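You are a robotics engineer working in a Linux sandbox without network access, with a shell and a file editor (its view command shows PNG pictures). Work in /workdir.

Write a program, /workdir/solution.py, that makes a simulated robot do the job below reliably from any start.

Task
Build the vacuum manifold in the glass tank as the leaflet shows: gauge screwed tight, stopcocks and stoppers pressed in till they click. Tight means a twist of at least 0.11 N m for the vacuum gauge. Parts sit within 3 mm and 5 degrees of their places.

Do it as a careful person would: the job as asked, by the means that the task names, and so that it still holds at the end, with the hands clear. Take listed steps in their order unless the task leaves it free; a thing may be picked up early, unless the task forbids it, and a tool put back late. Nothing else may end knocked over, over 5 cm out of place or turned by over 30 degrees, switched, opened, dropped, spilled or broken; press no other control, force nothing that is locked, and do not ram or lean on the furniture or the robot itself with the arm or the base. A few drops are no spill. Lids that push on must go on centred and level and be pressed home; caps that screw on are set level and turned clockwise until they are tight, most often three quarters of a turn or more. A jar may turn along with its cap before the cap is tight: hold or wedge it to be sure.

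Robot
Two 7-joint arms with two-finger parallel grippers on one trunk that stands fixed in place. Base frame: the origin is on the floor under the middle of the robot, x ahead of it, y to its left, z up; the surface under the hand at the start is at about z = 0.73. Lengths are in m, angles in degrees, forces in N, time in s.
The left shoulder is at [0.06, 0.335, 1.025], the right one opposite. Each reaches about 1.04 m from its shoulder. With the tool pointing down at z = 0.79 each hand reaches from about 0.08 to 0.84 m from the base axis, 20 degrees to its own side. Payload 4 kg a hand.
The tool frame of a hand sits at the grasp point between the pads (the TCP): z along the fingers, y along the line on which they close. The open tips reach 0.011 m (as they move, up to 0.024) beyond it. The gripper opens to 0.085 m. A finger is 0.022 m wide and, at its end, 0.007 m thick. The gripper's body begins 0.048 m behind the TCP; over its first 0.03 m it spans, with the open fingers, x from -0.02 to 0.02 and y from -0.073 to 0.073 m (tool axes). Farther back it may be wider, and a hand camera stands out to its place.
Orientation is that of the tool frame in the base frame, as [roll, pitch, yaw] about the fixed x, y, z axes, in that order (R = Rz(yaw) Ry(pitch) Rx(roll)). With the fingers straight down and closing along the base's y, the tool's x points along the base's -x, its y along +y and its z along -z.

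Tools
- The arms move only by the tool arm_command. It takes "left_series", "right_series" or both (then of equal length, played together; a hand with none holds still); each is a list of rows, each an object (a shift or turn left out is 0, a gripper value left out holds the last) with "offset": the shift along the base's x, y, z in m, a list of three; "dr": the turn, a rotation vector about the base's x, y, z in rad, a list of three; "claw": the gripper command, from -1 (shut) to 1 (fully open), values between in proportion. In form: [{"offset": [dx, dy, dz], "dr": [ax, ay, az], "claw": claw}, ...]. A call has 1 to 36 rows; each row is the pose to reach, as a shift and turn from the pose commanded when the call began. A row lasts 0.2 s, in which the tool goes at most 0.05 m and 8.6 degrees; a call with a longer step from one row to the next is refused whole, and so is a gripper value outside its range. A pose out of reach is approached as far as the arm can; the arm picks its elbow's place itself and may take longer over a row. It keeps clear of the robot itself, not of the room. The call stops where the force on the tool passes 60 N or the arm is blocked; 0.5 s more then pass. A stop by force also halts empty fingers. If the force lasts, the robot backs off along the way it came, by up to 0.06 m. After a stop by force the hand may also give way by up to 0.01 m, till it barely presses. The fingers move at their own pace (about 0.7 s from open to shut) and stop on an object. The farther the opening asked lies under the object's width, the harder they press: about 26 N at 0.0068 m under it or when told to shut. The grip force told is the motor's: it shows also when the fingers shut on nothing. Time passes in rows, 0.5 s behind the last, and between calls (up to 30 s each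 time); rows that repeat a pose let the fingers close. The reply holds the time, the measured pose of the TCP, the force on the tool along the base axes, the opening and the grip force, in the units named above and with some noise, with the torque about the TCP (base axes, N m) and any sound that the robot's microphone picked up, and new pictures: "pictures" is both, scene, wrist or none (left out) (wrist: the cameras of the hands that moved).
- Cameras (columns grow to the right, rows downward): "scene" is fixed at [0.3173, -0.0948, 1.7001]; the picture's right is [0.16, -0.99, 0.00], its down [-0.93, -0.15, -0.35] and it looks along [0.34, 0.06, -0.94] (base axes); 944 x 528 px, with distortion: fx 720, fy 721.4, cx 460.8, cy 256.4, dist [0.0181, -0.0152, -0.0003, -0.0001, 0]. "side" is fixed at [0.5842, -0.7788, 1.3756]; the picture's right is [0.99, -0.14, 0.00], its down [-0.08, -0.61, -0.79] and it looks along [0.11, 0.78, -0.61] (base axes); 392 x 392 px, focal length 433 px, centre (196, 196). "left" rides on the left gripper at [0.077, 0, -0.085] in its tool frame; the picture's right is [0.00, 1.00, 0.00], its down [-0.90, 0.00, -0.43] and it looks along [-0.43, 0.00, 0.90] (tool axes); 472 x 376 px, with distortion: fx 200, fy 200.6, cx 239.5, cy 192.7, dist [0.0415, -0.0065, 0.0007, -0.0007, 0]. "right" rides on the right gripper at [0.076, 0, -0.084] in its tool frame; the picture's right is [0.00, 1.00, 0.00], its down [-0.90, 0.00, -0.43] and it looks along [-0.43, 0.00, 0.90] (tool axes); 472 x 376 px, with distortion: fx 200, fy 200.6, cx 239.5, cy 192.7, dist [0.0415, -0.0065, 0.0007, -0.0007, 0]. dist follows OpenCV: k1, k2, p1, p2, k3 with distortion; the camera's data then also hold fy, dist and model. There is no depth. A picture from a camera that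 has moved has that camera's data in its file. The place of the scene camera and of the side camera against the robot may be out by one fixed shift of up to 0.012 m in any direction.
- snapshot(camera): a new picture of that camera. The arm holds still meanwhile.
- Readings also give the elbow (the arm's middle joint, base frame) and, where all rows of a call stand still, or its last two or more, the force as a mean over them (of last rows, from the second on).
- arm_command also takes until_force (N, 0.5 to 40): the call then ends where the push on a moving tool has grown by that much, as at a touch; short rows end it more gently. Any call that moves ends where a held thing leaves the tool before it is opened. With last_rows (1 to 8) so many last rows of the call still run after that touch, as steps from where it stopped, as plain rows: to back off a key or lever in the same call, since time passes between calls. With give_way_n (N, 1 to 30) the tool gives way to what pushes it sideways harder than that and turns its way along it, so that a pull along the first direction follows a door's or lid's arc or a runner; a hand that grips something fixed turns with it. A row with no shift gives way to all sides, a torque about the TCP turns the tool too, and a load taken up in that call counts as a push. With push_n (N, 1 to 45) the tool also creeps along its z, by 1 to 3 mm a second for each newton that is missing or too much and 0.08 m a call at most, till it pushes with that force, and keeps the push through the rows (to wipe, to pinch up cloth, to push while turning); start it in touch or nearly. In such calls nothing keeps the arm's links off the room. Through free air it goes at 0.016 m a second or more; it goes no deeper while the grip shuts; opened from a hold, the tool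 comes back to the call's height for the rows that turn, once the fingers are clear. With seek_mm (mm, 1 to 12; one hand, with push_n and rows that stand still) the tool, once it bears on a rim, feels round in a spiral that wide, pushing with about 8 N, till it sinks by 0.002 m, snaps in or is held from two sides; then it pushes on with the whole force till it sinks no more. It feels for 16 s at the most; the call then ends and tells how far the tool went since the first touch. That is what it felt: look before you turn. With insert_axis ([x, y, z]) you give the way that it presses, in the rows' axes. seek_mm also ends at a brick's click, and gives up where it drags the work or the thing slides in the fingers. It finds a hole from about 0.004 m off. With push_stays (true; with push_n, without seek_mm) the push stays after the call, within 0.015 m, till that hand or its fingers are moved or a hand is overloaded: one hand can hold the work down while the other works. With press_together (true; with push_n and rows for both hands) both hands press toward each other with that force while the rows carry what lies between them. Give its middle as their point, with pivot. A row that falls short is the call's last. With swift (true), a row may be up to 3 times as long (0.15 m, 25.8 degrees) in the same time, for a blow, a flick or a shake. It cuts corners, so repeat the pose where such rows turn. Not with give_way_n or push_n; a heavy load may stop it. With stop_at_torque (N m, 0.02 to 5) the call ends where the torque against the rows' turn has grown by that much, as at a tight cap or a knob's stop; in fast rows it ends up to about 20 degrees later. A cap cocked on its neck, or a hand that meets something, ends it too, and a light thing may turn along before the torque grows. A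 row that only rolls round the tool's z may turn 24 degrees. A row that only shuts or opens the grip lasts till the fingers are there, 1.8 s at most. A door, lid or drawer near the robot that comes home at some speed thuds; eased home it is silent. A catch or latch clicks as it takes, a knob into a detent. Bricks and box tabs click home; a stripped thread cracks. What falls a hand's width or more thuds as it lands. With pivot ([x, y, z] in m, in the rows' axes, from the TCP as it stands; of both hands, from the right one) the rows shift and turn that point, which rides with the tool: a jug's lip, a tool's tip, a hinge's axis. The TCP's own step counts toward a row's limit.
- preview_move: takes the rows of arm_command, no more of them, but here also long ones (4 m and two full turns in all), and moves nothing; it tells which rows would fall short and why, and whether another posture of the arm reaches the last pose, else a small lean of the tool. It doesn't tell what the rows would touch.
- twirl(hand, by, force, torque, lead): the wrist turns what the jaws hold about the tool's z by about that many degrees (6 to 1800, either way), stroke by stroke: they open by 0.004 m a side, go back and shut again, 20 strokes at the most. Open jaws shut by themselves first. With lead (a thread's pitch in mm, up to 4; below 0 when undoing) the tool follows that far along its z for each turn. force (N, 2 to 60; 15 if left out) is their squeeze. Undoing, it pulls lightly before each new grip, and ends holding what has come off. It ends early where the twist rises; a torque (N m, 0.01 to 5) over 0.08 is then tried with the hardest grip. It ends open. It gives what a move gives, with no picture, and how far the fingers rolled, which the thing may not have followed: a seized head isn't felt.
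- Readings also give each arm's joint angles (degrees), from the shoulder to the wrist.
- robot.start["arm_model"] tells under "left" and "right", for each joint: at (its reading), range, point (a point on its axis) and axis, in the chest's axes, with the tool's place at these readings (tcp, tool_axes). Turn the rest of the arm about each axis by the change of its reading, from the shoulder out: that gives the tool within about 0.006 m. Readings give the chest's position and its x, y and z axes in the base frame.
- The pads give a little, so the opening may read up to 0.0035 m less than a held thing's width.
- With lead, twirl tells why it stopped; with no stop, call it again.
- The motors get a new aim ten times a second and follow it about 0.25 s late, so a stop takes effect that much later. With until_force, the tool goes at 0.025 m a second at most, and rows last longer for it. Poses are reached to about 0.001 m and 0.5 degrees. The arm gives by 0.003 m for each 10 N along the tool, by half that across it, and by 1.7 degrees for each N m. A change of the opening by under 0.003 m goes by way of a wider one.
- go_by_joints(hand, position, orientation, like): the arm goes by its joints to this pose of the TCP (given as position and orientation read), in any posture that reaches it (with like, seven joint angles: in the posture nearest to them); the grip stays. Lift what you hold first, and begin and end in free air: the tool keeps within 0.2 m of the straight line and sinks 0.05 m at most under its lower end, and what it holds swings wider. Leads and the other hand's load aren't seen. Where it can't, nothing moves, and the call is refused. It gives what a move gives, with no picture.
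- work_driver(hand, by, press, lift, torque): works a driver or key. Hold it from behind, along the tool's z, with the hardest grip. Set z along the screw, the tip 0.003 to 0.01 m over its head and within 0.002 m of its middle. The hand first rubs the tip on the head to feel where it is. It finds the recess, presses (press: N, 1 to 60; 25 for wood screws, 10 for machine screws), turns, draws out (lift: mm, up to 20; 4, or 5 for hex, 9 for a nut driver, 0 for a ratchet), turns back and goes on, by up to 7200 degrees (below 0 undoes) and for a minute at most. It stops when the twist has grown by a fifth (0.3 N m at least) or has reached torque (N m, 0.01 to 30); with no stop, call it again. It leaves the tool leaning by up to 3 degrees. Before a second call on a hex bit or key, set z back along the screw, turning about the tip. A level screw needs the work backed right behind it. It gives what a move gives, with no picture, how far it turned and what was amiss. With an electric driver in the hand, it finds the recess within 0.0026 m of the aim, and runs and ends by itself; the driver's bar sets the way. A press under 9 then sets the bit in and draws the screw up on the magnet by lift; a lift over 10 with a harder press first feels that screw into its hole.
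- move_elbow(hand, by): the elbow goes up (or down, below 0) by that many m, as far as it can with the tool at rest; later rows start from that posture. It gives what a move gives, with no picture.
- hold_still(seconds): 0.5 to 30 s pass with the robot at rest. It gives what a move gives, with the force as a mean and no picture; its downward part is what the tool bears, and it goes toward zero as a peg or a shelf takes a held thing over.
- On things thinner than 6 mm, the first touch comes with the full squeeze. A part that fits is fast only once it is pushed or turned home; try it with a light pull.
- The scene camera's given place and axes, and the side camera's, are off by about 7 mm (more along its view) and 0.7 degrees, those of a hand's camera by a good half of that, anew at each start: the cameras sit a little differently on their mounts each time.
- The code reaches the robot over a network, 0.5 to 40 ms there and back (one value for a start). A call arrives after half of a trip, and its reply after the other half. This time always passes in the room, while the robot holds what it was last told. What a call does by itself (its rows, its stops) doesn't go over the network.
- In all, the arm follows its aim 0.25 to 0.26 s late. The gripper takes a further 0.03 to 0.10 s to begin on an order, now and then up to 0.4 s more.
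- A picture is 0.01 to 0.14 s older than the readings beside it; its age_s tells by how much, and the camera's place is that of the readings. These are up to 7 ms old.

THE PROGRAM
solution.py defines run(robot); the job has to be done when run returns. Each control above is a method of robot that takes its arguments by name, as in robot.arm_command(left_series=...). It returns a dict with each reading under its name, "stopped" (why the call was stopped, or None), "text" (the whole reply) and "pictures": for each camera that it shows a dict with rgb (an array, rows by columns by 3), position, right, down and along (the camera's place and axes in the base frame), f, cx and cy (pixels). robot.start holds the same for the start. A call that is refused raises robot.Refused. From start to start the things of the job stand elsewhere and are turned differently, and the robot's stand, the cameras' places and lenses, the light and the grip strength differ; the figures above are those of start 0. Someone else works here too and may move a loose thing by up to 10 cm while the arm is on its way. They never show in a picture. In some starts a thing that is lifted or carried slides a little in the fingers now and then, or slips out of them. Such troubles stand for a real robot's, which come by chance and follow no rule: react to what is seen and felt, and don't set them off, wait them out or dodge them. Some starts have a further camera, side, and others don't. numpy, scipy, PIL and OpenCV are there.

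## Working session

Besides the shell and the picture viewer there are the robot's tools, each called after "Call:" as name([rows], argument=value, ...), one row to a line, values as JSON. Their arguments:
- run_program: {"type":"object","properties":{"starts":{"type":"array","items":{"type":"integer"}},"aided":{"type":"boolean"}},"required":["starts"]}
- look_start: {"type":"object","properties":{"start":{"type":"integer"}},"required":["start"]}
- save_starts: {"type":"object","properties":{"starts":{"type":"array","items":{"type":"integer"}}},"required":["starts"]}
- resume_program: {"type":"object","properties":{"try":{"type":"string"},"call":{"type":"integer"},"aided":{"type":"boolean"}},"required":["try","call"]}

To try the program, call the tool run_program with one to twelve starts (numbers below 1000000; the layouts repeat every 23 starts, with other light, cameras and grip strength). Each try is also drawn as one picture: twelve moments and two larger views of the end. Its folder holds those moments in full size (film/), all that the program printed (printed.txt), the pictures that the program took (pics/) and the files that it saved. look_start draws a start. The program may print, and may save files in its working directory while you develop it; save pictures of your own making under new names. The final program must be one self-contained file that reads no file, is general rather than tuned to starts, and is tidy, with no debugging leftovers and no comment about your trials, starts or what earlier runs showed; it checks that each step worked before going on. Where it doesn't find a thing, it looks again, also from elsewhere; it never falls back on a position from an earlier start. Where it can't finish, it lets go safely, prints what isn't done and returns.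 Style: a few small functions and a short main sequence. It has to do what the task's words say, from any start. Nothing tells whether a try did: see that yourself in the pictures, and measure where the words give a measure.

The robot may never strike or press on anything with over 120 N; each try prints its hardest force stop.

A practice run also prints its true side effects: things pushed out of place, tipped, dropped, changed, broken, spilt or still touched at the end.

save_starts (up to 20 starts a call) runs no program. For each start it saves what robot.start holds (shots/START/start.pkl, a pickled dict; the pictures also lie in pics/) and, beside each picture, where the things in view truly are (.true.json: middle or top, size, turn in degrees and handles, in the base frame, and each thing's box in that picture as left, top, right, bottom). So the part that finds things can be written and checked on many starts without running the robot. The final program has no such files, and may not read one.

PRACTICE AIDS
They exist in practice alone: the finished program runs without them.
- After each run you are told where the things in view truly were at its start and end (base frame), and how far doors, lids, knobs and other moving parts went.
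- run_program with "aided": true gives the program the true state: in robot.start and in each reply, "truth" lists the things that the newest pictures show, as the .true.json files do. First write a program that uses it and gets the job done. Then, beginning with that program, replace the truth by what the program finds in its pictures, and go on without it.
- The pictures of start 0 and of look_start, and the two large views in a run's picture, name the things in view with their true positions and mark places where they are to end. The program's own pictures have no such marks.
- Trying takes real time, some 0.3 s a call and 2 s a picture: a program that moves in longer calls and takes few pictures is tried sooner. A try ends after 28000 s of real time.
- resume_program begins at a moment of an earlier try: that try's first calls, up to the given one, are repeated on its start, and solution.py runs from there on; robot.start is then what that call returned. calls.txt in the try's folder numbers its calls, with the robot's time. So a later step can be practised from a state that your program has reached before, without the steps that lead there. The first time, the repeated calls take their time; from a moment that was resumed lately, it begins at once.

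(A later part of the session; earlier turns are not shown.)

```bash
cd /workdir; cat src/d_find.py
```

```text
# ---------------------------------------------------------------- finding things

HUES = {'orange': (5, 7, 0.7), 'yellow': (19, 8, 0.6), 'green': (112, 30, 0.3), 'purple': (-119, 25, 0.3),
        'red': (-24, 14, 0.35), 'blue': (180, 20, 0.55), 'brass': (13, 10, 0.55)}
CLASSES = ('dark', 'white', 'grey', 'navy', *HUES, 'table', 'tube', 'milky')
CELL = 3


def tones(rgb):
    """Lightness, yellowness and greenness, on a log scale."""
    red, green, blue = np.moveaxis(np.log(rgb + 4), -1, 0)
    return np.stack([(red + green + blue) / 3, red - blue, green - (red + blue) / 2], -1)


def table_tone(samples, guess):
    for _ in range(3):
        alike = (np.abs(samples - guess) < [0.5, 0.07, 0.04]).all(-1)
        guess = np.median(samples[alike], 0) if alike.sum() > 200 else guess
    return guess


def usual_table_tone(views):
    """The table is the yellowest of the large surfaces in front of the robot."""
    ground = lattice(spread(400, 850, 6), spread(-300, 350, 6), [TABLE])
    samples = np.concatenate([tones(sample(v.smooth, v.pixels(ground)[v.sees(v.pixels(ground))])) for v in views])
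    return table_tone(samples, np.median(samples[samples[:, 1] > np.percentile(samples[:, 1], 65)], 0))


@functools.lru_cache(4)
def classify(view):
    """For each pixel, how well it suits each of CLASSES."""
    tone = tones(view.smooth)
    light, yellow, green = np.moveaxis(tone - np.float32(table_tone(tone[view.valid][::5], view.tone)), -1, 0)
    strength, hue = np.hypot(yellow + 0.13, green + 0.04), np.degrees(np.arctan2(green + 0.04, yellow + 0.13))
    plain = ramp(strength, 0.45, 0.3)
    layers = [plain * ramp(np.clip(-1.5 * yellow, 0, 0.3) - light, 0.42, 0.62),
              plain * ramp(light - yellow, 0.25, 0.42),
              plain * ramp(yellow, -0.06, -0.14) * ramp(np.abs(light), 0.5, 0.3),
              ramp(yellow, -0.14, -0.24) * ramp(light, -0.05, -0.2) * ramp(strength, 0.8, 0.6)]
    for middle, width, least in HUES.values():
        off = np.abs((hue - middle + 180) % 360 - 180)
        layers.append(ramp(strength, least * 0.6, least) * ramp(off, width * 1.5, width * 0.7))
    layers.append(ramp(np.abs(yellow - 0.03), 0.13, 0.08) * ramp(np.abs(green), 0.06, 0.04) * ramp(light, -0.7, -0.5))
    layers += [np.maximum(layers[1], layers[2] * share) for share in (1, 0.75)]
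    return np.stack([np.uint8(layer * 255) for layer in layers], -1)


def backdrop(view, things):
    """For each pixel, the height at which its ray meets one of the things (infinite on the hand), and its
    classes of colour, of which those that this thing explains count for little."""
    rows, columns = view.valid.shape
    rays = view.rays(lattice(np.arange(0.5, rows, 2), np.arange(0.5, columns, 2))[:, ::-1])
    far, explained = np.full(len(rays), 1e4), np.zeros((len(rays), len(CLASSES)), np.uint8)
    for thing in things:
        near = np.flatnonzero(norm(np.cross(rays, thing.middle - view.eye)) < thing.shape.radius)
        for solid, hit in zip(thing.shape.opaque, thing.hits(view.eye, rays[near], thing.shape.opaque)):
            first = near[hit < far[near]]
            far[first] = hit[hit < far[near]]
            explained[first] = np.isin(CLASSES, (*CLASSES[:4], 'tube') if thing.kind == 'leaflet' else solid.colour)
        tubes = thing.hits(view.eye, rays[near], [solid for solid in thing.shape.solids if solid.colour == 'tube'])
        explained[near[(tubes < far[near]).any(0)], 1:3] = 1
        points = local(thing.pose, view.eye + rays[near] * far[near, None])
        for hole in thing.shape.holes:
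            explained[near[norm(points - hole[:3]) < hole[3] / 2 + 1], CLASSES.index('dark')] = 1
    heights = np.float32(np.where(far < 1e4, view.eye[2] + rays[:, 2] * far, 0))
    heights, explained = (cv2.resize(cv2.dilate(a.reshape((rows + 1) // 2, (columns + 1) // 2, -1), np.ones((2, 2))),
                                     (columns, rows), interpolation=cv2.INTER_NEAREST) for a in (heights, explained))
    classes = np.minimum(classify(view), 255 - 165 * explained)
    classes[..., -1] = np.maximum(classes[..., 1], classes[..., 2] * 0.75)
    return np.int16(np.where(view.valid, heights + 0.5, 1e4)), classes


class Search:
    """Looks for things in a set of views, round the given points and among the things known (the leaflet first)."""

    def __init__(self, views, points, known):
        self.views, self.known, self.region = views, known, KDTree(points[:, :2])
        xs, ys = (np.arange(low - 45, high + 45, CELL) for low, high in zip(points.min(0)[:2], points.max(0)))
        self.ground = lattice(xs, ys, [0]).reshape(len(xs), -1, 3)
        self.backdrops, self.levels = {view: backdrop(view, known) for view in views}, {}

    def likely(self, points):
        """Parts are seldom beside the table."""
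        return 1 - 0.2 * ramp(np.abs(local(self.known[0].table, points)[..., 0]), TABLE_HALF + 5, TABLE_HALF + 30)

    def votes(self, z, colour):
        """For each cell at this height, the share of the views that show the colour there."""
        if z not in self.levels:
            total = count = 0
            for view, (heights, classes) in self.backdrops.items():
                pixels = np.float32(view.pixels(self.ground + Z * z))
                seen = cv2.remap(np.float32(heights < z + 1), pixels, None, cv2.INTER_NEAREST)
                total = total + cv2.remap(classes, pixels, None, cv2.INTER_NEAREST) * seen[..., None]
                count = count + seen
            self.levels[z] = np.uint8(total / np.maximum(count, min(2.5, len(self.views)))[..., None] + 0.5)
        return self.levels[z][..., CLASSES.index(colour)] / np.float32(255)

    def likeness(self, kind, poses, views):
        """For each pose: the share of the shape's surface that the views show in its colour, and that area."""
        shape, poses = SHAPES[kind], np.array(poses)
        points = np.einsum('mij,kj->mki', poses[:, :3, :3], shape.patches) + poses[:, None, :3, 3]
        normals = np.einsum('mij,kj->mki', poses[:, :3, :3], shape.patch_normals)
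        colours = np.array([CLASSES.index(c) for c in shape.patch_colours])
        weights = np.where(np.isin(shape.patch_colours, ('white', 'milky', 'grey', 'navy')), normals[..., 2] > 0.3, 1.0)
        weights *= np.where(shape.patch_colours == 'tube', 0.3, np.where(shape.patch_colours == 'red', 3, 1))
        good = area = 0
        for view in views:
            pixels = np.rint(np.clip(view.pixels(points), 0, np.array(view.valid.shape[::-1]) - 1)).astype(int)
            row, column = pixels[..., 1], pixels[..., 0]
            facing = shape.facing[np.argmax(local(poses, view.eye) @ DIRECTIONS.T, 1)] * weights
            heights, classes = self.backdrops[view]
            facing *= heights[row, column] < points[..., 2] + 1
            good, area = good + np.sum(facing * classes[row, column, colours], 1) / 255, area + facing.sum(1)
        return good / (area + 1), area

    def judge(self, kind, pose, views, reaches):
        """The thing fitted to the views from this pose on, with a score from 0 to 1."""
        thing = Thing(kind, pose)
        edges = fit(thing, views, self.known, slack_of(thing), reaches)
        like = self.likeness(kind, [thing.pose], views)[0][0]
        edges += 0.3 * (1 - edges) * ramp(like, 0.6, 0.8) * (kind in CARTRIDGES)
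        thing.score = edges * ramp(like, 0.05, 0.55) * (1 - 0.1 * (tilt(pose) > 1)) * self.likely(thing.middle)
        return thing

    def outline_matches(self, kind, lifts):
        """Level poses whose top face best matches the votes for its colour at any of these heights over the table."""
        solid = SHAPES[kind].solids[0]
        top = solid.middle[2] + solid.half[2]
        votes = np.max([self.votes(TABLE + lift + top, solid.colour) for lift in lifts], 0)
        span = np.arange(-44, 45) * CELL
        best, turns = np.full(votes.shape, -1.0), np.zeros(votes.shape)
        for angle in range(0, 180, 3):
            points = lattice(span, span, [top - 1]) @ turn(Z * angle)
            away = np.min([distance_to(s, points) for s in SHAPES[kind].opaque], 0).reshape(len(span), -1)
            inside, around = away < 0, (away > 1) & (away < 12)
            match = cv2.filter2D(votes, -1, np.float32(inside / inside.sum() - around / around.sum()),
                                 borderType=cv2.BORDER_CONSTANT)
            turns[match > best], best = angle, np.maximum(best, match)
        for cell in summits(best, 15, 0.2, 3):
            pose = frame(self.ground[cell] + Z * (TABLE + np.mean(lifts)), turn(Z * turns[cell]))
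            views = nearest_views(self.views, apply(pose, Z * top), self.known, 8)
            if views:
                yield best[cell], pose, views

    def tumbled(self, kind, pose, views):
        """The pose near this one, at any height and slant, whose colours agree best with the views."""
        random, poses, middle = np.random.default_rng(0), pose[None], frame(SHAPES[kind].middle)
        for scale in (1, 0.7, 0.5, 0.35, 0.2):
            steps = random.normal(size=(2, 300, 3)) * scale * np.array([[(8, 8, 10)], [(15, 10, 5)]])
            picks = poses[random.integers(len(poses), size=300)]
            tries = picks @ middle @ frame(steps[0], turn(steps[1])) @ inv(middle)
            sunken = np.maximum(TABLE - apply(tries, SHAPES[kind].patches)[..., 2].min(1), 0)
            poses = self.ranked(kind, np.r_[poses, shifted(tries, np.outer(sunken, Z))], views)[:8]
        return poses[0]

    def large_candidates(self, kind):
        """The thing standing on the table; if it does not show so and may have fallen, also lying in any other way."""
        reaches, score = (8, 5, 3, 2, 1.5), 0
        for _, pose, views in self.outline_matches(kind, [0]):
            for flip in (0, 180) if kind == 'parts stand' else (0,):
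                thing = self.judge(kind, pose @ frame(axes=turn(Z * flip)), views, reaches)
                score = max(score, thing.score)
                yield thing
        if score < 0.65 and kind in ROLLS:
            matches = [match for low in (0, 21, 49, 77)
                       for match in self.outline_matches(kind, range(low, low + 29, 7))]
            for _, pose, views in sorted(matches, key=lambda match: -match[0])[:3]:
                for roll in ROLLS[kind]:
                    rolled = pose @ turned(frame(), X * roll, SHAPES[kind].solids[0].middle * Z)
                    yield self.judge(kind, self.tumbled(kind, rolled, views), views, reaches[1:])

    def blobs(self, colour, width):
        heights = TABLE + np.arange(7, 140, 7)
        votes = np.array([self.votes(z, colour) for z in heights])
        blur = np.array([0.5, width / CELL / 3.5, width / CELL / 3.5])
        contrast = ndimage.gaussian_filter(votes, blur) - 0.7 * ndimage.gaussian_filter(votes, blur * [1, 2.5, 2.5])
        cells = summits(contrast * self.likely(self.ground) ** 3, (5, 5, 5), 0.1, 60)
        return [self.ground[cell[1:]] + Z * heights[cell[0]] for cell in cells]

    def guesses(self, kind):
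        """Poses in which the part rests with one of its marks on a blob of that colour, blob by blob."""
        resting = np.array(resting_poses(kind))
        for colour, mark, width in MARKS[kind]:
            options = []
            for blob in self.blobs(colour, width):
                floor = TABLE if kind == 'tube' else support(blob, self.known)
                poses = shifted(resting, (blob - apply(resting, mark)) * [1, 1, 0] + Z * floor)
                options.append(poses[np.abs(apply(poses, mark)[:, 2] - blob[2]) < 14 + width / 4])
            yield from [poses for poses in options if len(poses)][:20]

    def centred(self, kind, pose, doubt, views):
        """The pose within this doubt whose colours agree best with the views; a long part that lies may also swing."""
        def best(poses):
            return self.ranked(kind, poses, views)[0]

        pose = best(shifted(pose, lattice(*[spread(-doubt, doubt, 2)] * 2, [0])))
        for swing in (12, 4) if SHAPES[kind].height > 50 and 1 < tilt(pose) < 179 else ():
            pose = best(turned(pose, np.outer(np.linspace(-swing, swing, 9), Z), apply(pose, MARKS[kind][0][1])))
            pose = best(shifted(pose, lattice(*[spread(-2, 2, 1)] * 2, [0])))
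        return best(pose @ spins(kind))

    def small_candidates(self, kind):
        groups = [(stand.pose @ pose[None], 4 * (kind != 'tube')) for stand in self.known for pose in homes(stand, kind)
                  if self.region.query((stand.pose @ pose)[:2, 3])[0] < 45]
        for poses, doubt in groups + [(poses, 6) for poses in self.guesses(kind)]:
            views = nearest_views(self.views, apply(poses[0], SHAPES[kind].middle * 1.5), self.known, 6)
            order = self.ranked(kind, poses, views) if views else poses[:0]
            lying = np.abs(tilt(order) - 90) < 89
            for pose in [*order[tilt(order) < 1][:1], *order[tilt(order) > 179][:1], *order[lying][:4]]:
                pose = self.centred(kind, pose, doubt, views)
                if self.likeness(kind, [pose], views)[0][0] > 0.3:
                    thing = self.judge(kind, pose, views, (3, 2, 1.5))
                    yield thing
                    if thing.score > 0.8:
                        break
                    if thing.score > 0.3 and 1 < tilt(pose) < 179 and kind in ('stopcock', 'stopper'):
                        reverse = turned(thing.pose, Z * 180, apply(thing.pose, MARKS[kind][0][1]))
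                        yield self.judge(kind, self.ranked(kind, reverse @ spins(kind), views)[0], views, (3, 2, 1.5))

    def ranked(self, kind, poses, views):
        share, area = self.likeness(kind, poses, views)
        return poses[np.argsort((0.4 - share) * area)]

    def unmoved(self, things):
        for thing in things:
            views = nearest_views(self.views, thing.middle, self.known, 6)
            if views and thing.shape.small and not thing.seat:
                yield self.judge(thing.kind, thing.pose, views, (3, 2, 1.5))

    def find(self, wanted, stale=()):
        """The best of the candidates for the wanted kinds (a list with repeats) that leave room for each other.
        The stale things may still be where they were."""
        wanted, found, candidates = list(wanted), [], list(self.unmoved(stale))
        for kind in dict.fromkeys(wanted):
            candidates += self.small_candidates(kind) if SHAPES[kind].small else self.large_candidates(kind)
        for thing in sorted(candidates, key=lambda t: -t.score - 0.15 * (t.kind in CARTRIDGES)):
            if thing.score > 0.4 and thing.kind in wanted and not any(overlap(thing, t) for t in self.known + found):
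                wanted.remove(thing.kind)
                follow_lever(thing, nearest_views(self.views, thing.middle, self.known, 4), self.known, slack_of(thing))
                found.append(thing)
        return found


def faces_back(tank, views):
    """Whether the white lettering, which marks the tank's front, is on the side of +y rather than of -y."""
    def lettering(side):
        strips = [apply(tank.pose, lattice(spread(-half, half, 2), side * spread(35, 43, 1), [4]))
                  for half in (38, 100)]
        middle, whole = (np.array([tones(sample(v.smooth, v.pixels(strip)))[:, 0] for v in views]) for strip in strips)
        return np.median(middle.mean(1) - np.median(whole, 1))

    views = [view for view in views if view.sees(view.pixels(tank.skin)).mean() > 0.8] or views
    return lettering(1) > lettering(-1)


def summits(values, size, least, count):
    cells = np.argwhere((values == ndimage.maximum_filter(values, size)) & (values > least))
    return sorted(map(tuple, cells), key=lambda cell: -values[cell])[:count]


def lever_match(stopcock, view, things, angles):
    """For each of these turns of a stopcock, by how many pixels the red outweighs the rest where its lever would be."""
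    middle = apply(stopcock.pose, Z * 17)
    far = local(view.pose, middle)[2]
    span = np.arange(-16, 17, 0.6) * view.lens[0, 0] / far
    pixels = view.pixels(middle) + lattice(span, span)
    rays = view.rays(pixels)
    red = sample(classify(view), pixels)[:, CLASSES.index('red')] / 255
    clear = view.shows(view.eye + rays * (norm(middle - view.eye) - 12), things)
    worth = (red - 0.35) * clear * (span[1] - span[0]) ** 2
    hits = [Thing('stopcock', stopcock.pose @ spin).hits(view.eye, rays, stopcock.shape.solids)
            for spin in frame(axes=turn(np.outer(angles, Z)))]
    return np.array([worth @ (lever < np.min(body, 0)) for *body, lever in hits])


def follow_lever(thing, views, things, slack, pads=None):
    """Turn a stopcock about its axis to where the views show its lever, and note whether they do so clearly."""
    if thing.kind == 'stopcock':
        angles = np.arange(-72, 73, 4)
        match = sum(lever_match(thing, view, things, angles) for view in views) - np.abs(angles) / 20
        best = angles[np.argmax(match)]
        thing.exact = match.max() > max(match[np.abs(angles - best) > 15].max(), 0) + 8
        if thing.exact:
            thing.pose = thing.pose @ frame(axes=turn(Z * best))
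            thing.score = max(thing.score, fit(thing, views, things, slack, (2, 1.5, 1.5), pads))
```

```bash
cd /workdir; cat src/i_act.py
```

```text
# ---------------------------------------------------------------- picking and placing

DOWNWARD, WARY = {'insert_axis': [0, 0, -1]}, {'until_force': 7}
PRESS = {'rack': 3, 'gasket': 5, 'cover': 8, 'gauge': 4}
LEEWAY = {'gasket': 1.7, 'cover': 1.2, 'gauge': 2.5, 'tube': 5, 'rack': 9, 'cartridge': 3.5}
CLICKS = ('stopcock', 'stopper')
EDGING = [(-2.5, -1.5, 2.5, 3, 6), (-2.5, -1.5, -3, 3, 6), (1.5, -1.5, -3, 3, 6), (1.5, -1.5, -3, 0, 6),
          (1.5, 1.5, -3, 0, 6), (1.5, 1.5, -3.5, 0, 0), (0.5, 0.5, -5, 0, 0)]
CROSS = np.array([0 * X, X, -X, 0 * X, Y, -Y, 0 * X])
DAB, THREAD, TIGHT = np.array([3, -4]), 3, 0.22


def hover(bench, arm, focus, where, height, opening=None):
    """Come down to this height over where(), a pose that follows the thing in focus, and look at it."""
    def tips():
        return apply(where(), Z * 20)

    tall = max([OVERHEAD] + [t.skin[:, 2].max() for t in bench.others(arm.load)[1:]
                             if norm((t.middle - tips())[:2]) < 120 + t.shape.radius])
    outline = apply(where(), arm.outline())
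    safe = max(tall + 12 - outline[:, 2].min(), min(bench.room.depth(outline, 0), 250))
    bench.travel(arm, arm.shaft(where(), 0, max(safe, height))[-1], opening)
    bench.check(arm, tips(), focus)
    if safe > height + 15:
        arm.go(arm.shaft(where(), safe, height), 20, **WARY)
        bench.check(arm, tips(), focus)


def grip(move, thing):
    """Shut the fingers on the thing, which thereby comes to their middle and squares up with them."""
    arm = move.arm
    arm.grip(0)
    if not GRIPS[thing.kind].width - 4.5 < arm.opening < move.width + 2:
        let_go(arm, move.opening, 30)
        raise Trouble(f'the fingers did not shut on the {thing.kind} as they should', thing)
    shift, turning = gap(frame(), inv(thing.pose @ move.grasp) @ arm.pose)
    arm.load, arm.hold = thing, inv(move.grasp @ frame(shift * [1, 0, 1], turn(turning * Y)))


def let_go(arm, opening, rise):
    """Open the fingers, less far if they meet something, and draw the hand up."""
    arm.load = None
    arm.grip(opening)
    if arm.opening < opening - 1.5:
        arm.grip(arm.opening - 2)
    arm.rise(rise)


def landmark(bench, thing):
    """What best shows where a thing is, and the thing's pose on that: for a glass tube it is its stand."""
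    stand = bench.the('tube stand')
    for home in homes(stand, 'tube') if stand and thing.kind == 'tube' else ():
        if norm(apply(stand.pose @ home, thing.shape.middle) - thing.middle) < 7:
            return stand, frame(home[:3, 3], stand.pose[:3, :3].T @ thing.pose[:3, :3])
    return thing, frame()


def take(bench, thing, move):
    """Come down on the thing and grip it."""
    arm, planned = move.arm, thing.pose
    focus, offset = landmark(bench, thing)
    clear = thing.skin[:, 2].max() - apply(thing.pose @ move.grasp, hand_shape(round(move.opening)).skin)[:, 2].min()
    hover(bench, arm, focus, lambda: focus.pose @ offset @ move.grasp, clear + 15, move.opening)
    thing.pose = focus.pose @ offset
    if norm(gap(planned, thing.pose)[0]) > 5 or norm(gap(planned, thing.pose)[1]) > 20:
        raise Trouble(f'the {thing.kind} stands a little otherwise than planned for')
    tool = thing.pose @ move.grasp
    arm.go(arm.shaft(tool, arm.pose[2, 3] - tool[2, 3], clear + 3), 12)
    arm.settle(shifted(tool, Z * (clear + 3)), 1)
    if arm.follow([tool], 4, until_force=4) and arm.pose[2, 3] > tool[2, 3] + 2:
        arm.rise(clear + 10)
        raise Trouble(f'the fingers met something on their way to the {thing.kind}', thing)
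    arm.settle(tool)
    grip(move, thing)


def sound_out(arm, seat, spin):
    """Touch the cover beside the seat with the load's foot, which tells how far the load has slid in the fingers."""
    tool = seat.goal @ frame([0, 9, seat.depth - 0.5]) @ spin @ inv(arm.hold)
    arm.go([shifted(tool, Z * 7)], 8, **WARY)
    if arm.follow([shifted(tool, -Z * 4)], 1, until_force=2.5):
        log('   sounded', round((arm.pose - tool)[2, 3], 1))
        arm.hold = shifted(arm.hold, arm.pose[2, :3] * (tool - arm.pose)[2, 3])
    arm.rise(4)


def shorten_grip(move):
    """Rest the gasket askew on the tank's rim and grip it anew with the very tips, which then clear the rim."""
    arm, gasket = move.arm, move.arm.load
    rest = move.seat.goal @ frame(Z * move.seat.depth, turn(Z * 12)) @ move.spin
    above, below = shifted(rest @ inv(arm.hold), np.outer((6, -6), Z))
    arm.go([above], 8, **WARY)
    arm.follow([below], 1, until_force=2.5)
    arm.load, gasket.pose = None, shifted(rest, (arm.pose - above)[:3, 3] * [1, 1, 0])
    arm.grip(move.width + 10)
    tool = shifted(arm.pose, Z * (rest[2, 3] + 6.5 - apply(arm.pose, hand_shape(move.width).skin)[:, 2].min()))
    arm.go([tool], 3)
    arm.settle(tool)
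    grip(move._replace(grasp=inv(gasket.pose) @ tool), gasket)
    arm.rise(5)


def dab_in(arm, seat, spin):
    """Get the foot of a small part into the seat: bring it down lightly where the hole is likeliest, till it sinks.
    Close to the hole it stops a little lower, on the chamfer."""
    spots = lattice(spread(-3, 3, 0.25), spread(-3, 3, 0.25), spread(-1, 1, 0.25))
    odds = np.exp(-1.4 * norm(spots[:, :2]) - 2 * np.abs(spots[:, 2]))
    for attempt in range(13):
        aim = spots[np.argmax(odds)] * [1, 1, 0] + np.outer(seat.depth + DAB, Z)
        above, below = seat.goal @ frame(aim) @ spin @ inv(arm.hold)
        arm.go([above], 8, **({} if attempt else WARY))
        arm.settle(above, 0.5)
        arm.follow([below], 1, until_force=2.5)
        foot = local(seat.goal, arm.load.pose[:3, 3]) - Z * seat.depth
        log('   dab', attempt, foot, gap(seat.goal @ spin, arm.load.pose)[1])
        if foot[2] < -2:
            return True
        away = norm((spots - foot)[:, :2])
        surprise = foot[2] - spots[:, 2] + 1.1 * (1 - ramp(away, 0.8, 1.6))
        odds *= (1 - 0.8 * np.exp(-(away / 0.8) ** 2)) * (0.12 + np.exp(-(surprise / 0.5) ** 2))
    return False


def edge_in(arm, seat, spin):
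    """Get the foot of a long part into the seat, one end first and then one side; else the other way round."""
    skin = arm.load.shape.skin
    corner = skin[skin[:, 2] < 0.1].max(0)
    way = np.array([frame(corner + [x, y, seat.depth + z], turn([-roll, pitch, 0])) @ frame(-corner)
                    for x, y, z, pitch, roll in EDGING])
    ways = [seat.goal @ flip @ way @ flip @ spin @ inv(arm.hold) for flip in (frame(), frame(axes=turn(Z * 180)))]
    for first, *rest in sorted(ways, key=lambda poses: max(arm.strain(poses).max(), 0.7)):
        arm.go([first], 8, **WARY)
        arm.settle(first, 1)
        arm.follow(rest, 1, until_force=15)
        log('   edge', local(seat.goal, arm.load.pose[:3, 3]) - Z * seat.depth, gap(seat.goal @ spin, arm.load.pose)[1])
        if local(seat.goal, arm.load.pose[:3, 3])[2] < seat.depth - 2:
            return True
    return False


def press(arm, force):
    arm.command([arm.pose] * 6, push_n=force, give_way_n=1, **DOWNWARD)


def press_to_click(arm, clicks):
    """Press till so many things in all have clicked in; on a cartridge only lightly, or its stopcock pops out."""
    for force in (4, 7, 12) if arm.load.kind == 'stopcock' else (3,):
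        if arm.clicks < clicks:
            press(arm, force)


def lower(arm, seat, spin):
    """Lower the load into the seat and press it home. Returns how much is left to go."""
    tool, clicks = seat.goal @ spin @ inv(arm.hold), arm.clicks + (seat.final and seat.kind in CLICKS)
    drop = seat.drop * (seat.kind != 'gasket')

    def left():
        return arm.pose[2, 3] - tool[2, 3]

    if not seat.depth:
        arm.settle(shifted(tool, Z * 2.5))
    if not seat.depth or (dab_in if arm.load.shape.small else edge_in)(arm, seat, spin):
        line = shifted(arm.pose, -Z * left()) if arm.load.shape.small else tool
        for _ in range(5):
            before = left()
            for height, step in (drop + 4, 5), (drop or (-2 if seat.depth else -8), 1.2):
                if left() > height + step:
                    arm.follow([shifted(line, Z * height)], step, until_force=2.5 if arm.load.shape.small else 4)
            if seat.final and seat.kind in PRESS:
                press(arm, PRESS[seat.kind])
            if left() < drop + 2 or left() > before - 2:
                break
        press_to_click(arm, clicks)
    for reach in (2, 3.5) * (seat.final and seat.kind in ('gasket', 'cover')):
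        if left() > 0.7:
            arm.command(paced(shifted(arm.pose, CROSS @ seat.goal[:3, :3].T * reach), reach / 3), push_n=3, **DOWNWARD)
            press(arm, PRESS[seat.kind])
    return left() - drop


def best_outlook(arm, pose, base):
    """The shift of the hand that lets its camera see most of the base, past the load."""
    shifts = np.concatenate([heading(np.arange(0, 360, 30)) * far for far in (60, 100)])
    points = apply(base.pose, base.shape.edges[:, 0])

    def seen(tool):
        camera = tool @ arm.camera.on_hand
        clear = ~hidden(camera[:3, 3], points, [Thing(arm.load.kind, tool @ arm.hold)])
        return np.mean(arm.camera.sees(arm.camera.pixels(points, camera)) * clear) - ramp(arm.strain(tool), 0.7, 1)

    return max(shifts, key=lambda shift: seen(shifted(pose, shift)) - norm(shift) / 500)


def place(bench, move):
    """Put the load in the move's seat and let go of it."""
    arm, seat, thing, base = move.arm, move.seat, move.arm.load, move.seat.footing

    def tool():
        return seat.goal @ move.spin @ inv(arm.hold)

    aside = best_outlook(arm, shifted(tool(), Z * (seat.depth + 30)), base) if base and not thing.shape.small else 0 * Z
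    hover(bench, arm, base, lambda: shifted(tool(), aside), seat.depth + 30)
    heights = max(arm.pose[2, 3] - tool()[2, 3], seat.depth + 10), seat.depth + 6
    arm.go(shifted(tool(), np.outer(heights, Z)), 15, **WARY)
    if seat.final and seat.kind == 'gauge':
        sound_out(arm, seat, move.spin)
    if seat.final and seat.kind == 'gasket':
        shorten_grip(move)
    log('   aim', thing.kind, seat.goal[:3, 3], arm.clicks)
    clicks, left = arm.clicks, lower(arm, seat, move.spin)
    log('   left', round(left, 1), 'off', (arm.pose - tool())[:2, 3], arm.clicks)
    leeway = LEEWAY.get(family(thing.kind), 2) if seat.depth else 8
    if arm.clicks <= clicks and (seat.final and seat.kind == 'stopcock' or left > leeway):
        arm.rise(seat.depth + 10 - min(left, seat.depth), 4)
        raise Trouble(f'the {thing.kind} did not go in')
    thing.pose = shifted(seat.goal @ move.spin, (arm.pose - tool())[:3, 3] * [1, 1, 0] * (not base))
    if seat.final:
        seat.thing, thing.seat, thing.pose = thing, seat, seat.goal
    let_go(arm, move.release, seat.drop + 45)


def reseat(bench, move, clicks):
    """Grip a fitted part again, turn it to where it belongs and press till all that popped out has clicked in."""
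    arm, part = move.arm, move.seat.thing
    take(bench, part, move)
    if part.kind == 'stopcock':
        arm.follow([turned(arm.pose, 1.1 * gap(part.pose, move.seat.goal)[1], part.pose[:3, 3])] * 2)
    if arm.clicks < clicks:
        arm.follow([shifted(arm.pose, -Z * 2)], 1, until_force=2)
    press_to_click(arm, clicks)
    part.pose = move.seat.goal
    let_go(arm, move.release, 45)


def strokes(bench, gauge):
    """The arm and the poses of its hand, round the gauge clockwise, that make the longest stroke."""
    relief, best = Relief(bench.others(gauge), bench.wall), (0, None, None)
    for arm, lean in itertools.product(bench.arms, (0, 8, -8, 16, -16, 25, -25)):
        tool = frame(Z * 32, turn(Y * lean) @ DOWN) @ frame(Z * (7 - fingertip(38)))
        poses = frame(gauge.pose[:3, 3], turn(np.outer(np.arange(0, -720, -7.5), Z))) @ tool
        free = (arm.strain(shifted(poses, Z * 10)) < 0.8) & (relief.crowding(apply(poses, hand_shape(54).skin)) < 2)
        runs, count = ndimage.label(free)
        for run in (poses[runs == i + 1] for i in range(count)):
            best = max(best, (len(run) - abs(lean) / 2 - 4 * arm.parked, arm, run), key=lambda option: option[0])
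    return best[1:]


def creep(arm, poses, axis):
    """Turn on in small steps; returns whether the twist about the upright axis came up to TIGHT."""
    def twist():
        return arm.torque[2] + np.cross(arm.pose[:3, 3] - axis, arm.force)[2] / 1000

    rest = twist()
    for pose in paced(poses, 10, 4):
        arm.command([frame([*pose[:2, 3], arm.pose[2, 3]], pose[:3, :3])] * 3, push_n=5, **DOWNWARD)
        log('   twist', round(twist() - rest, 2))
        if twist() - rest > TIGHT:
            return True
    return False


def screw_in(bench, gauge):
    """Turn the gauge clockwise in strokes till the twist rises, and then slowly till it is tight."""
    arm, poses = strokes(bench, gauge)
    log('   stroke', arm.hand, len(poses), tilt(poses[0]))
    around, snug = inv(gauge.pose) @ poses, False
    hover(bench, arm, gauge.base, lambda: gauge.pose @ around[0], 30, 54)
    poses = gauge.pose @ around
    for _ in range(30):
        arm.go([poses[0]], 8)
        arm.settle(poses[0])
        arm.grip(0)
        if abs(arm.opening - GRIPS['gauge'].width) > 3:
            let_go(arm, 54, 40)
            raise Trouble('the fingers did not shut on the gauge as they should', bench.the('tank'))
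        if snug and creep(arm, poses[:8], gauge.middle):
            return let_go(arm, 54, 40)
        stroke = shifted(poses, Z * (arm.pose - poses[0])[2, 3])
        snug = not snug and arm.follow(stroke, push_n=5, stop_at_torque=0.15, **DOWNWARD)
        arm.grip(54)
        arm.go(poses[np.argmin(norm(gap(poses, arm.pose)[1]))::-1])
    raise Trouble('the gauge did not get tight')
```

```bash
cd /workdir; cat src/g_look.py
```

```text
# ---------------------------------------------------------------- looking round

OUTLOOKS = [((480, 230, 950), (0, 0, 0), 30), ((560, 40, 930), (20, 0, 0), 45), ((590, 100, 945), (22, -12, 0), 120),
            ((610, 50, 945), (36, 0, 0), 215), ((520, 130, 930), (10, 0, 0), 215), ((560, 100, 940), (20, 15, 0), 290)]
PARTS = ['tank', 'rack', 'gasket', 'cover', 'tube stand', 'parts stand', 'gauge', *CARTRIDGES,
         *['tube', 'stopcock', 'stopper'] * 4]
OVERHEAD = TABLE + 85


class Bench:
    """The two arms, and the things known on the table in front of them, the leaflet first."""

    def __init__(self, robot):
        self.arms = [Arm(robot, hand) for hand in HANDS]
        self.things, self.confirmed, self.blocked, self.stirred = [], set(), [], False
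        self.wall, self.beside, self.room = TABLE, TABLE, None

    def the(self, kind):
        return next((thing for thing in self.things if thing.kind == kind), None)

    def loose(self):
        loads = [arm.load for arm in self.arms]
        return [thing for thing in self.things[1:] if not thing.base and thing not in loads]

    def others(self, *things):
        return [thing for thing in self.things if thing not in things]

    def riders(self, thing):
        """The parts that have been fitted to a thing, and those fitted to them."""
        return [rider for part in self.things if part.base is thing for rider in (part, *self.riders(part))]

    def move(self, thing, pose):
        thing.pose = pose
        for rider in self.riders(thing):
            rider.pose = rider.seat.goal

    def missing(self):
        return list((Counter(PARTS) - Counter(thing.kind for thing in self.things)).elements())

    def relief(self, arm, floor=OVERHEAD):
        """What this arm has to pass over, with room for unknown things up to the floor."""
        hands = [other.body() for other in self.arms if other is not arm]
        return Relief(self.others(arm.load) + hands, np.maximum(self.beside, floor))

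    def travel(self, arm, goal, opening=None):
        """Take the hand to the goal; the other hand makes way."""
        self.park(*[other for other in self.arms if other is not arm])
        if arm.awkward():
            self.park(arm)
        arm.go(arm.route(goal, self.relief(arm)), opening=opening)

    def park(self, arm):
        if not arm.parked:
            goal = arm.stance(np.multiply(PARKING, (1, arm.side, 1)), 0 * Z, np.clip(165 - arm.joints[6], 60, 200))
            arm.follow(arm.route(goal, self.relief(arm)))
            arm.tidy_posture()
            arm.parked = True

    def first_look(self):
        """Views of the table from a few fixed, high poses; they tell how the cameras sit and where the leaflet is."""
        views = []
        for arm in self.arms:
            for place, lean, twist in OUTLOOKS:
                mirror = np.array([1, arm.side, 1])
                self.travel(arm, arm.stance(place * mirror, lean * mirror, twist))
                views.append(arm.view())
            arm.camera, tone = views[-1], usual_table_tone(views[-len(OUTLOOKS):])
            for view in views[-len(OUTLOOKS):]:
                view.tone = tone
        self.things = [find_leaflet(views, calibrate(views))]
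        self.wall, self.beside = surroundings(self.things[0])
        self.room = Relief(self.things, self.beside)
        return views

    def viewpoints(self, arm, aims, distance, relief):
        """Poses of the hand, clear of everything, from which its camera has one of the aims in the middle."""
        leans = np.r_[[(0, 0)], lattice((22, 45), (-70, -35, 0, 35, 70))]
        aim, lean, twist = lattice(range(len(aims)), range(len(leans)), (30, 80, 130, 180, 230, 290)).T
        lean = heading(bearing(aims[aim] - arm.shoulder) + leans[lean, 1]) * leans[lean, :1]
        sight = apply(arm.camera.on_hand, np.array([0, -0.2, 0.98]) * distance)
        poses = arm.stance(aims[aim], lean, twist) @ frame(-sight)
        rise = relief.depth(apply(poses, arm.outline()[::2])) + 15
        poses = shifted(poses, Z * np.maximum(rise, 0)[:, None])
        return poses[(arm.strain(poses) < 1) & (rise < 120)]

    def next_view(self, arms, points, need, earlier, distance, floor):
        """The arm and the pose whose view best adds to what the earlier ones show of the points."""
        some = np.random.default_rng(len(earlier)).choice(len(points), 10, p=need ** 2 / np.sum(need ** 2))
        wide = np.ptp(points, axis=0).max() > distance
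        aims = np.r_[[need @ points / need.sum()], points[some] if wide else points[:0]]
        eyes, options = np.array([view.eye for view in earlier] + [1e4 * Z]), []
        for arm in arms:
            poses = self.viewpoints(arm, aims, distance, self.relief(arm, floor))
            cameras = poses @ arm.camera.on_hand
            fresh = ramp(norm(cameras[:, None, :3, 3] - eyes).min(1), 0, distance / 2)
            shift, turning = gap(arm.pose, poses) if len(poses) else (poses[:, 0], poses[:, 0])
            ease = 1 / (1 + norm(shift) / 2000 + norm(turning) / 700 + arm.strain(poses) / 10 + arm.parked / 4)
            gains = np.minimum(arm.camera.worth(points, distance, cameras) * fresh[:, None], need) * ease[:, None]
            blocks = self.things + [other.body() for other in self.arms if other is not arm and not other.parked]
            options += [(gains[i, ~hidden(cameras[i, :3, 3], points, blocks)].sum(), arm, poses[i])
                        for i in np.argsort(-gains.sum(1))[:30]]
        for gain, arm, pose in sorted(options, key=lambda option: -option[0])[:8]:
            if gain > 0.02 * len(points) and arm.manages(arm.route(pose, self.relief(arm))):
                return arm, pose
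        return None, None

    def look_over(self, points, want, distance, floor=OVERHEAD, views=()):
        """Add views, from about this distance, till each point has been seen from as many sides as wanted."""
        views, arms = list(views), [arm for arm in self.arms if not arm.load]
        for arm in self.arms:
            if arm.load:
                self.park(arm)
        for _ in range(24):
            seen = sum(view.worth(points, distance) * ~hidden(view.eye, points, self.things) for view in views)
            need = np.clip(want - seen + np.zeros(len(points)), 0, 1)
            if need.mean() <= 0.03:
                break
            arm, pose = self.next_view(arms, points, need, views, distance, floor)
            if not arm:
                break
            self.travel(arm, pose)
            views.append(arm.view())
        return views

    def find(self, views, points, small, doubted=()):
        """Find the doubted things and the missing ones, either the small or the large, round the points."""
        stale = [thing for thing in doubted if thing.shape.small == small]
        wanted = [kind for kind in self.missing() if SHAPES[kind].small == small] + [thing.kind for thing in stale]
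        unsure = [thing for thing in doubted if thing.shape.small >= small]
        known = self.others(*unsure, *[rider for thing in unsure for rider in self.riders(thing)])
        for new in Search(views, points, known).find(wanted, stale) if wanted else ():
            old = min((t for t in stale if t.kind == new.kind), key=lambda t: norm(t.middle - new.middle), default=None)
            if new.kind == 'tank' and (new.pose[:3, 0] @ old.pose[:3, 0] < 0 if old else faces_back(new, views)):
                new.pose = new.pose @ frame(axes=turn(Z * 180))
            log('   found', new.kind, new.middle, round(tilt(new.pose)), round(new.score, 2), old and gap(old.pose, new.pose)[0], tdiff(new))
            self.stirred |= not old or norm(old.middle - new.middle) > 5
            if old:
                stale.remove(old)
                self.update(old, new)
            else:
                self.things.append(new)
        self.things = self.others(*[thing for thing in stale if not (thing.seat or self.riders(thing))])

    def update(self, thing, seen):
        """Take in where a thing has been found. A fitted part counts as loose again if it is clearly elsewhere."""
        moved = norm(thing.middle - seen.middle)
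        if moved < 3:
            self.confirmed.add(thing)
        if thing.seat and moved > 8 and seen.score > 0.6:
            thing.seat.vacate()
        if not thing.seat:
            thing.score, thing.inspected = seen.score, thing.inspected and moved < 3
            self.move(thing, seen.pose)

    def search(self, points, doubted, want, distance):
        """Look over the points afresh and find there the doubted things and whatever else is missing."""
        views = self.look_over(points, want, distance)
        for small in (False, True) if views else ():
            self.find(views, points, small, doubted)

    def inspect(self, thing):
        """Look at a thing from nearby and settle anew what it is and how it lies."""
        self.search(thing.skin[::len(thing.skin) // 40] + Z, [thing], 1.3 if thing.shape.small else 0.8, 180)
        thing.inspected = True

    def inspect_doubtful(self):
        for thing in self.loose():
            if not thing.inspected and thing.kind != 'tube' and (thing.score < 0.55 or tilt(thing.pose) > 3):
                self.inspect(thing)

    def company(self, thing):
        """The thing and all that may have moved with it: the stand that it is in, and the parts on or near either."""
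        stands = [t for t in self.things if t.kind in STANDS and support(thing.middle + Z * 100, [t]) > TABLE]
        return list({thing, *stands, *[t for t in self.loose() for large in (thing, *stands)
                                       if t.shape.small and norm(t.middle - large.middle) < large.shape.radius]})

    def suspect(self, thing):
        """The thing itself; for a hand that was stopped, what it may have met."""
        if thing.kind != 'hand':
            return thing
        away = {other: KDTree(thing.skin).query(other.skin[::5])[0].min() for other in self.loose()}
        return min((other for other in away if away[other] < 50), key=away.get, default=thing)

    def look_for(self, doubted=()):
        """Find things that are no longer where they were, and any other that is missing."""
        for thing in map(self.suspect, doubted):
            if thing in self.things:
                around = thing.middle * [1, 1, 0] + lattice(spread(-110, 110, 20), spread(-110, 110, 20), [TABLE + 20])
                self.search(around, self.company(thing), 1.7, 220)
        self.inspect_doubtful()
        for distance in (260, 190):
            if self.missing():
                self.search(table_points(self.things[0], 30), [t for t in self.loose() if t.score < 0.5], 2, distance)
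                self.inspect_doubtful()

    def survey(self):
        views = self.first_look()
        points = table_points(self.things[0], 30)
        views = self.look_over(points, 3, 300, OVERHEAD + 35, views)
        for small in (False, True):
            self.find(views, points, small)
            refine(views, [thing for thing in self.loose() if thing.score > 0.5])
        log('mounts', *[arm.camera.mount for arm in self.arms])
        self.look_for()

    def showing(self, thing, views):
        points, others = apply(thing.pose, thing.shape.edges[::3, 0]), self.others(thing)
        return [view for view in views if view.shows(points, others).mean() > 0.4]

    def refit(self, thing, views):
        """The thing where the views show it, with how clearly they do; not a number if they cannot tell."""
        seen, views = Thing(thing.kind, thing.pose), self.showing(thing, views)
        seen.score, slack = np.nan, slack_of(thing, tipping=False)
        if views:
            starts = [(shifted(thing.pose, way), slack) for way in (0 * Z, *3.5 * heading(np.arange(0, 360, 60)))]
            seen = best_fit(thing, starts, views, self.others(thing))
        follow_lever(seen, views, self.others(thing), slack)
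        return seen

    def check(self, arm, place, focus):
        """Take a picture, refit the load and the thing in focus to it, and see that the things round the place
        are still there."""
        view, doubted = arm.view(), []
        if arm.load:
            arm.watch_load(view)
        for thing in self.things[1:]:
            near = norm((thing.middle - place)[:2]) < 110 + thing.shape.radius
            if thing is focus or near and thing in self.loose() and thing.kind != 'tube':
                seen = self.refit(thing, [view])
                if thing is focus or seen.score < 0.4: log('   seen', '*' * (thing is focus), thing.kind, round(seen.score, 2), 'was', round(thing.score, 2), gap(thing.pose, seen.pose)[0], round(gap(thing.pose, seen.pose)[1][2], 1), tdiff(seen))
                jump = norm(seen.skin - thing.skin).max() * bool(arm.load)
                if seen.score < (0.3 - 0.1 * thing.shape.small if thing is not focus else 0.65 if jump > 3.5 else 0.35):
                    doubted += [self.the('tank') if thing.base else thing] * (thing not in self.confirmed)
                    self.confirmed |= {thing} if thing.base else set()
                elif thing is focus and seen.score > 0.75 * (1.5 < jump <= 3.5):
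                    self.move(thing, seen.pose)
        if doubted:
            raise Trouble(f'the {doubted[0].kind} was not where it had been', *doubted)
```

View /workdir/runs/051_start157/film.png

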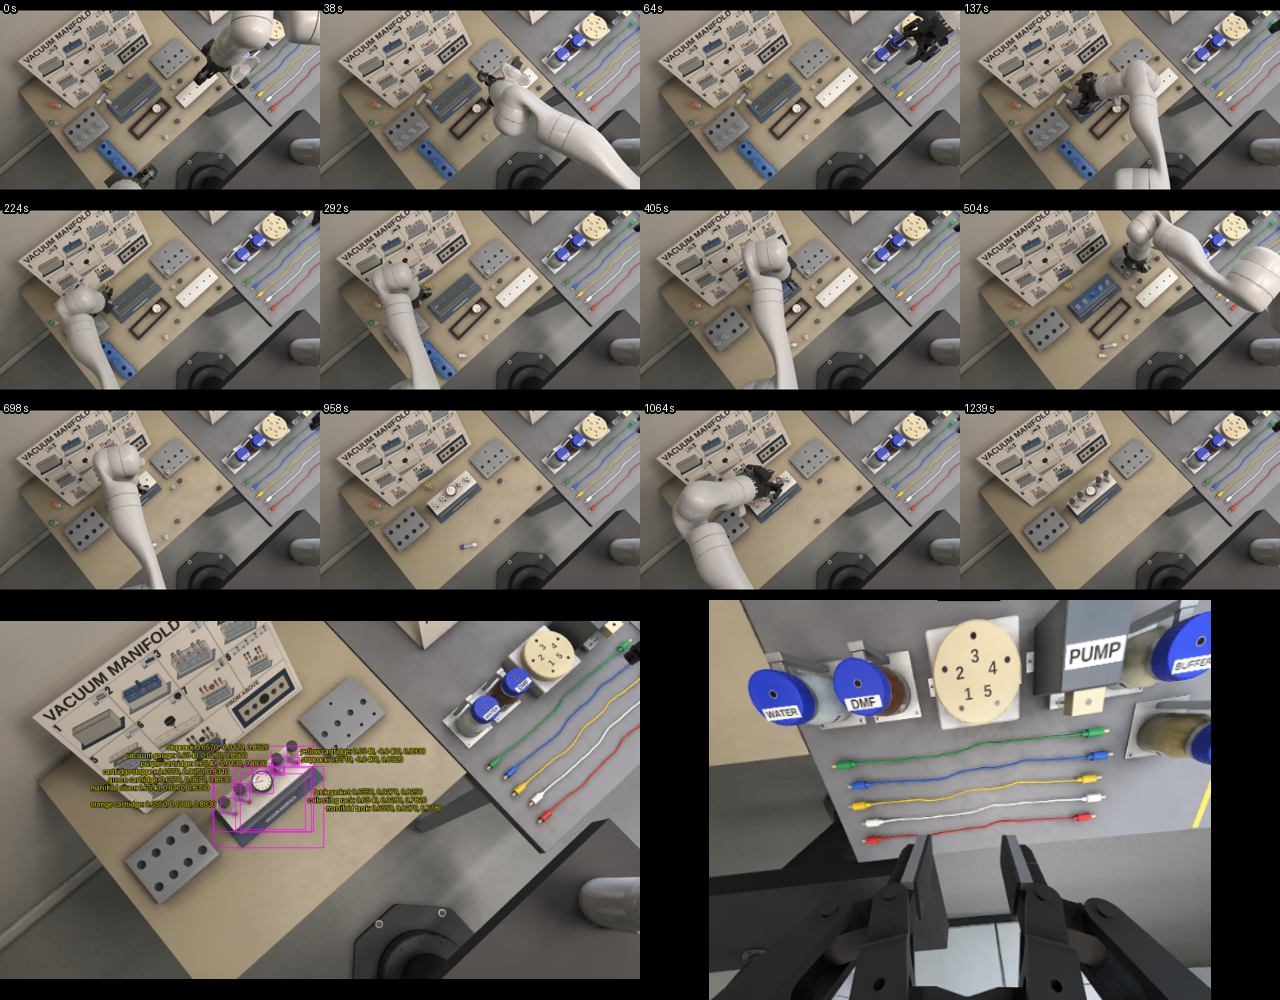

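View /workdir/runs/051_start153/film.png

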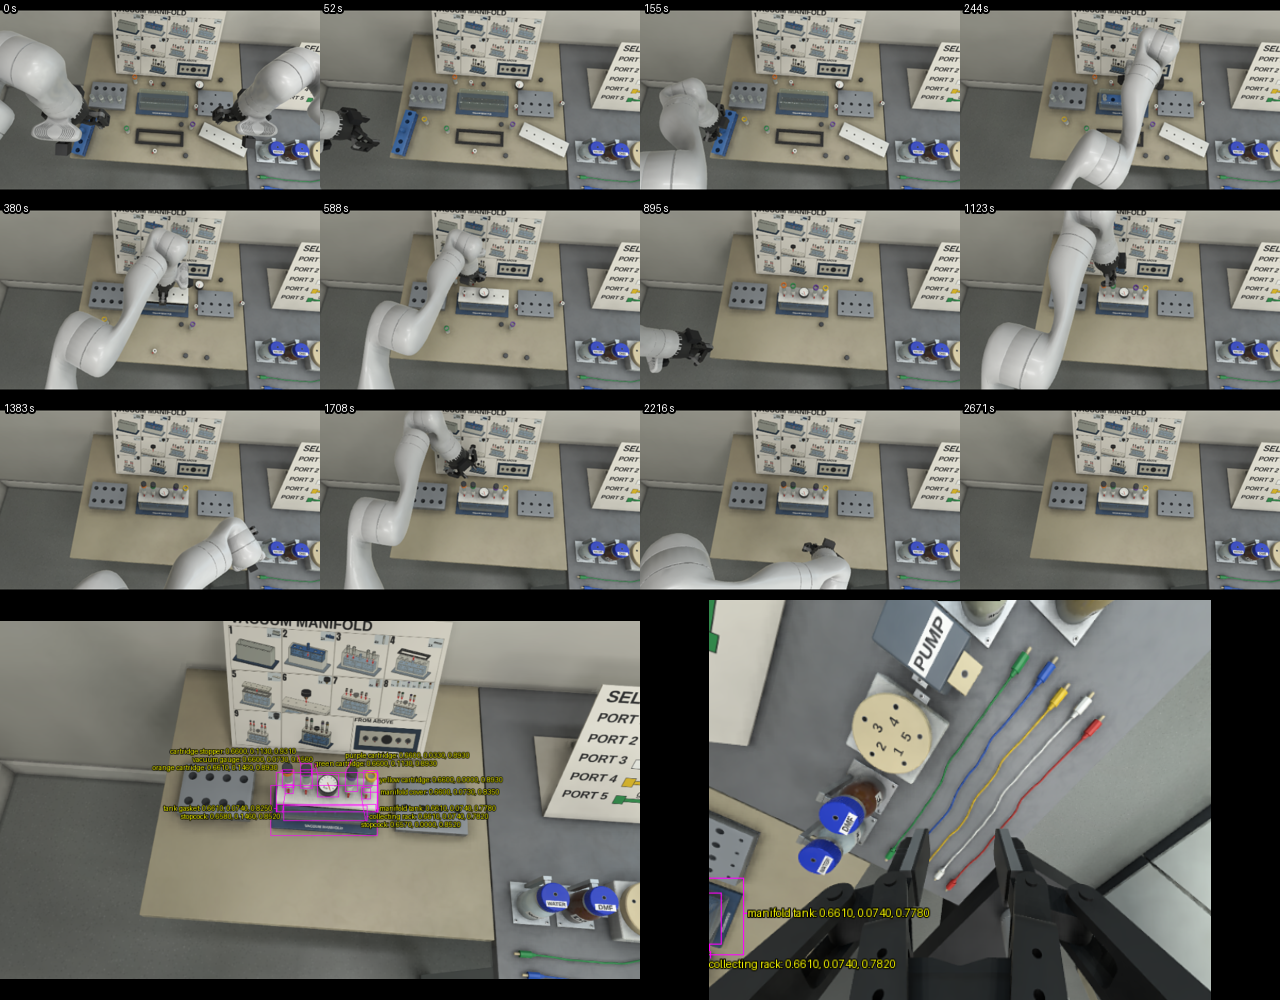

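```bash
cd /workdir/runs/051_start153; wc -l calls.txt; head -5 calls.txt | cut -c1-300; ls pics | wc -l; ls pics | head; grep -n -i -E "left the|thud|lands|slip" calls.txt | cut -c1-300 | head -20
```

```text
1658 calls.txt
1 3.4 s arm_command
2 4.9 s arm_command
3 5.0 s snapshot
4 7.1 s arm_command
5 7.1 s snapshot
878
000_left.json
000_left.png
000_right.json
000_right.png
000_scene.json
000_scene.png
000_side.json
000_side.png
003_left.json
003_left.png
```

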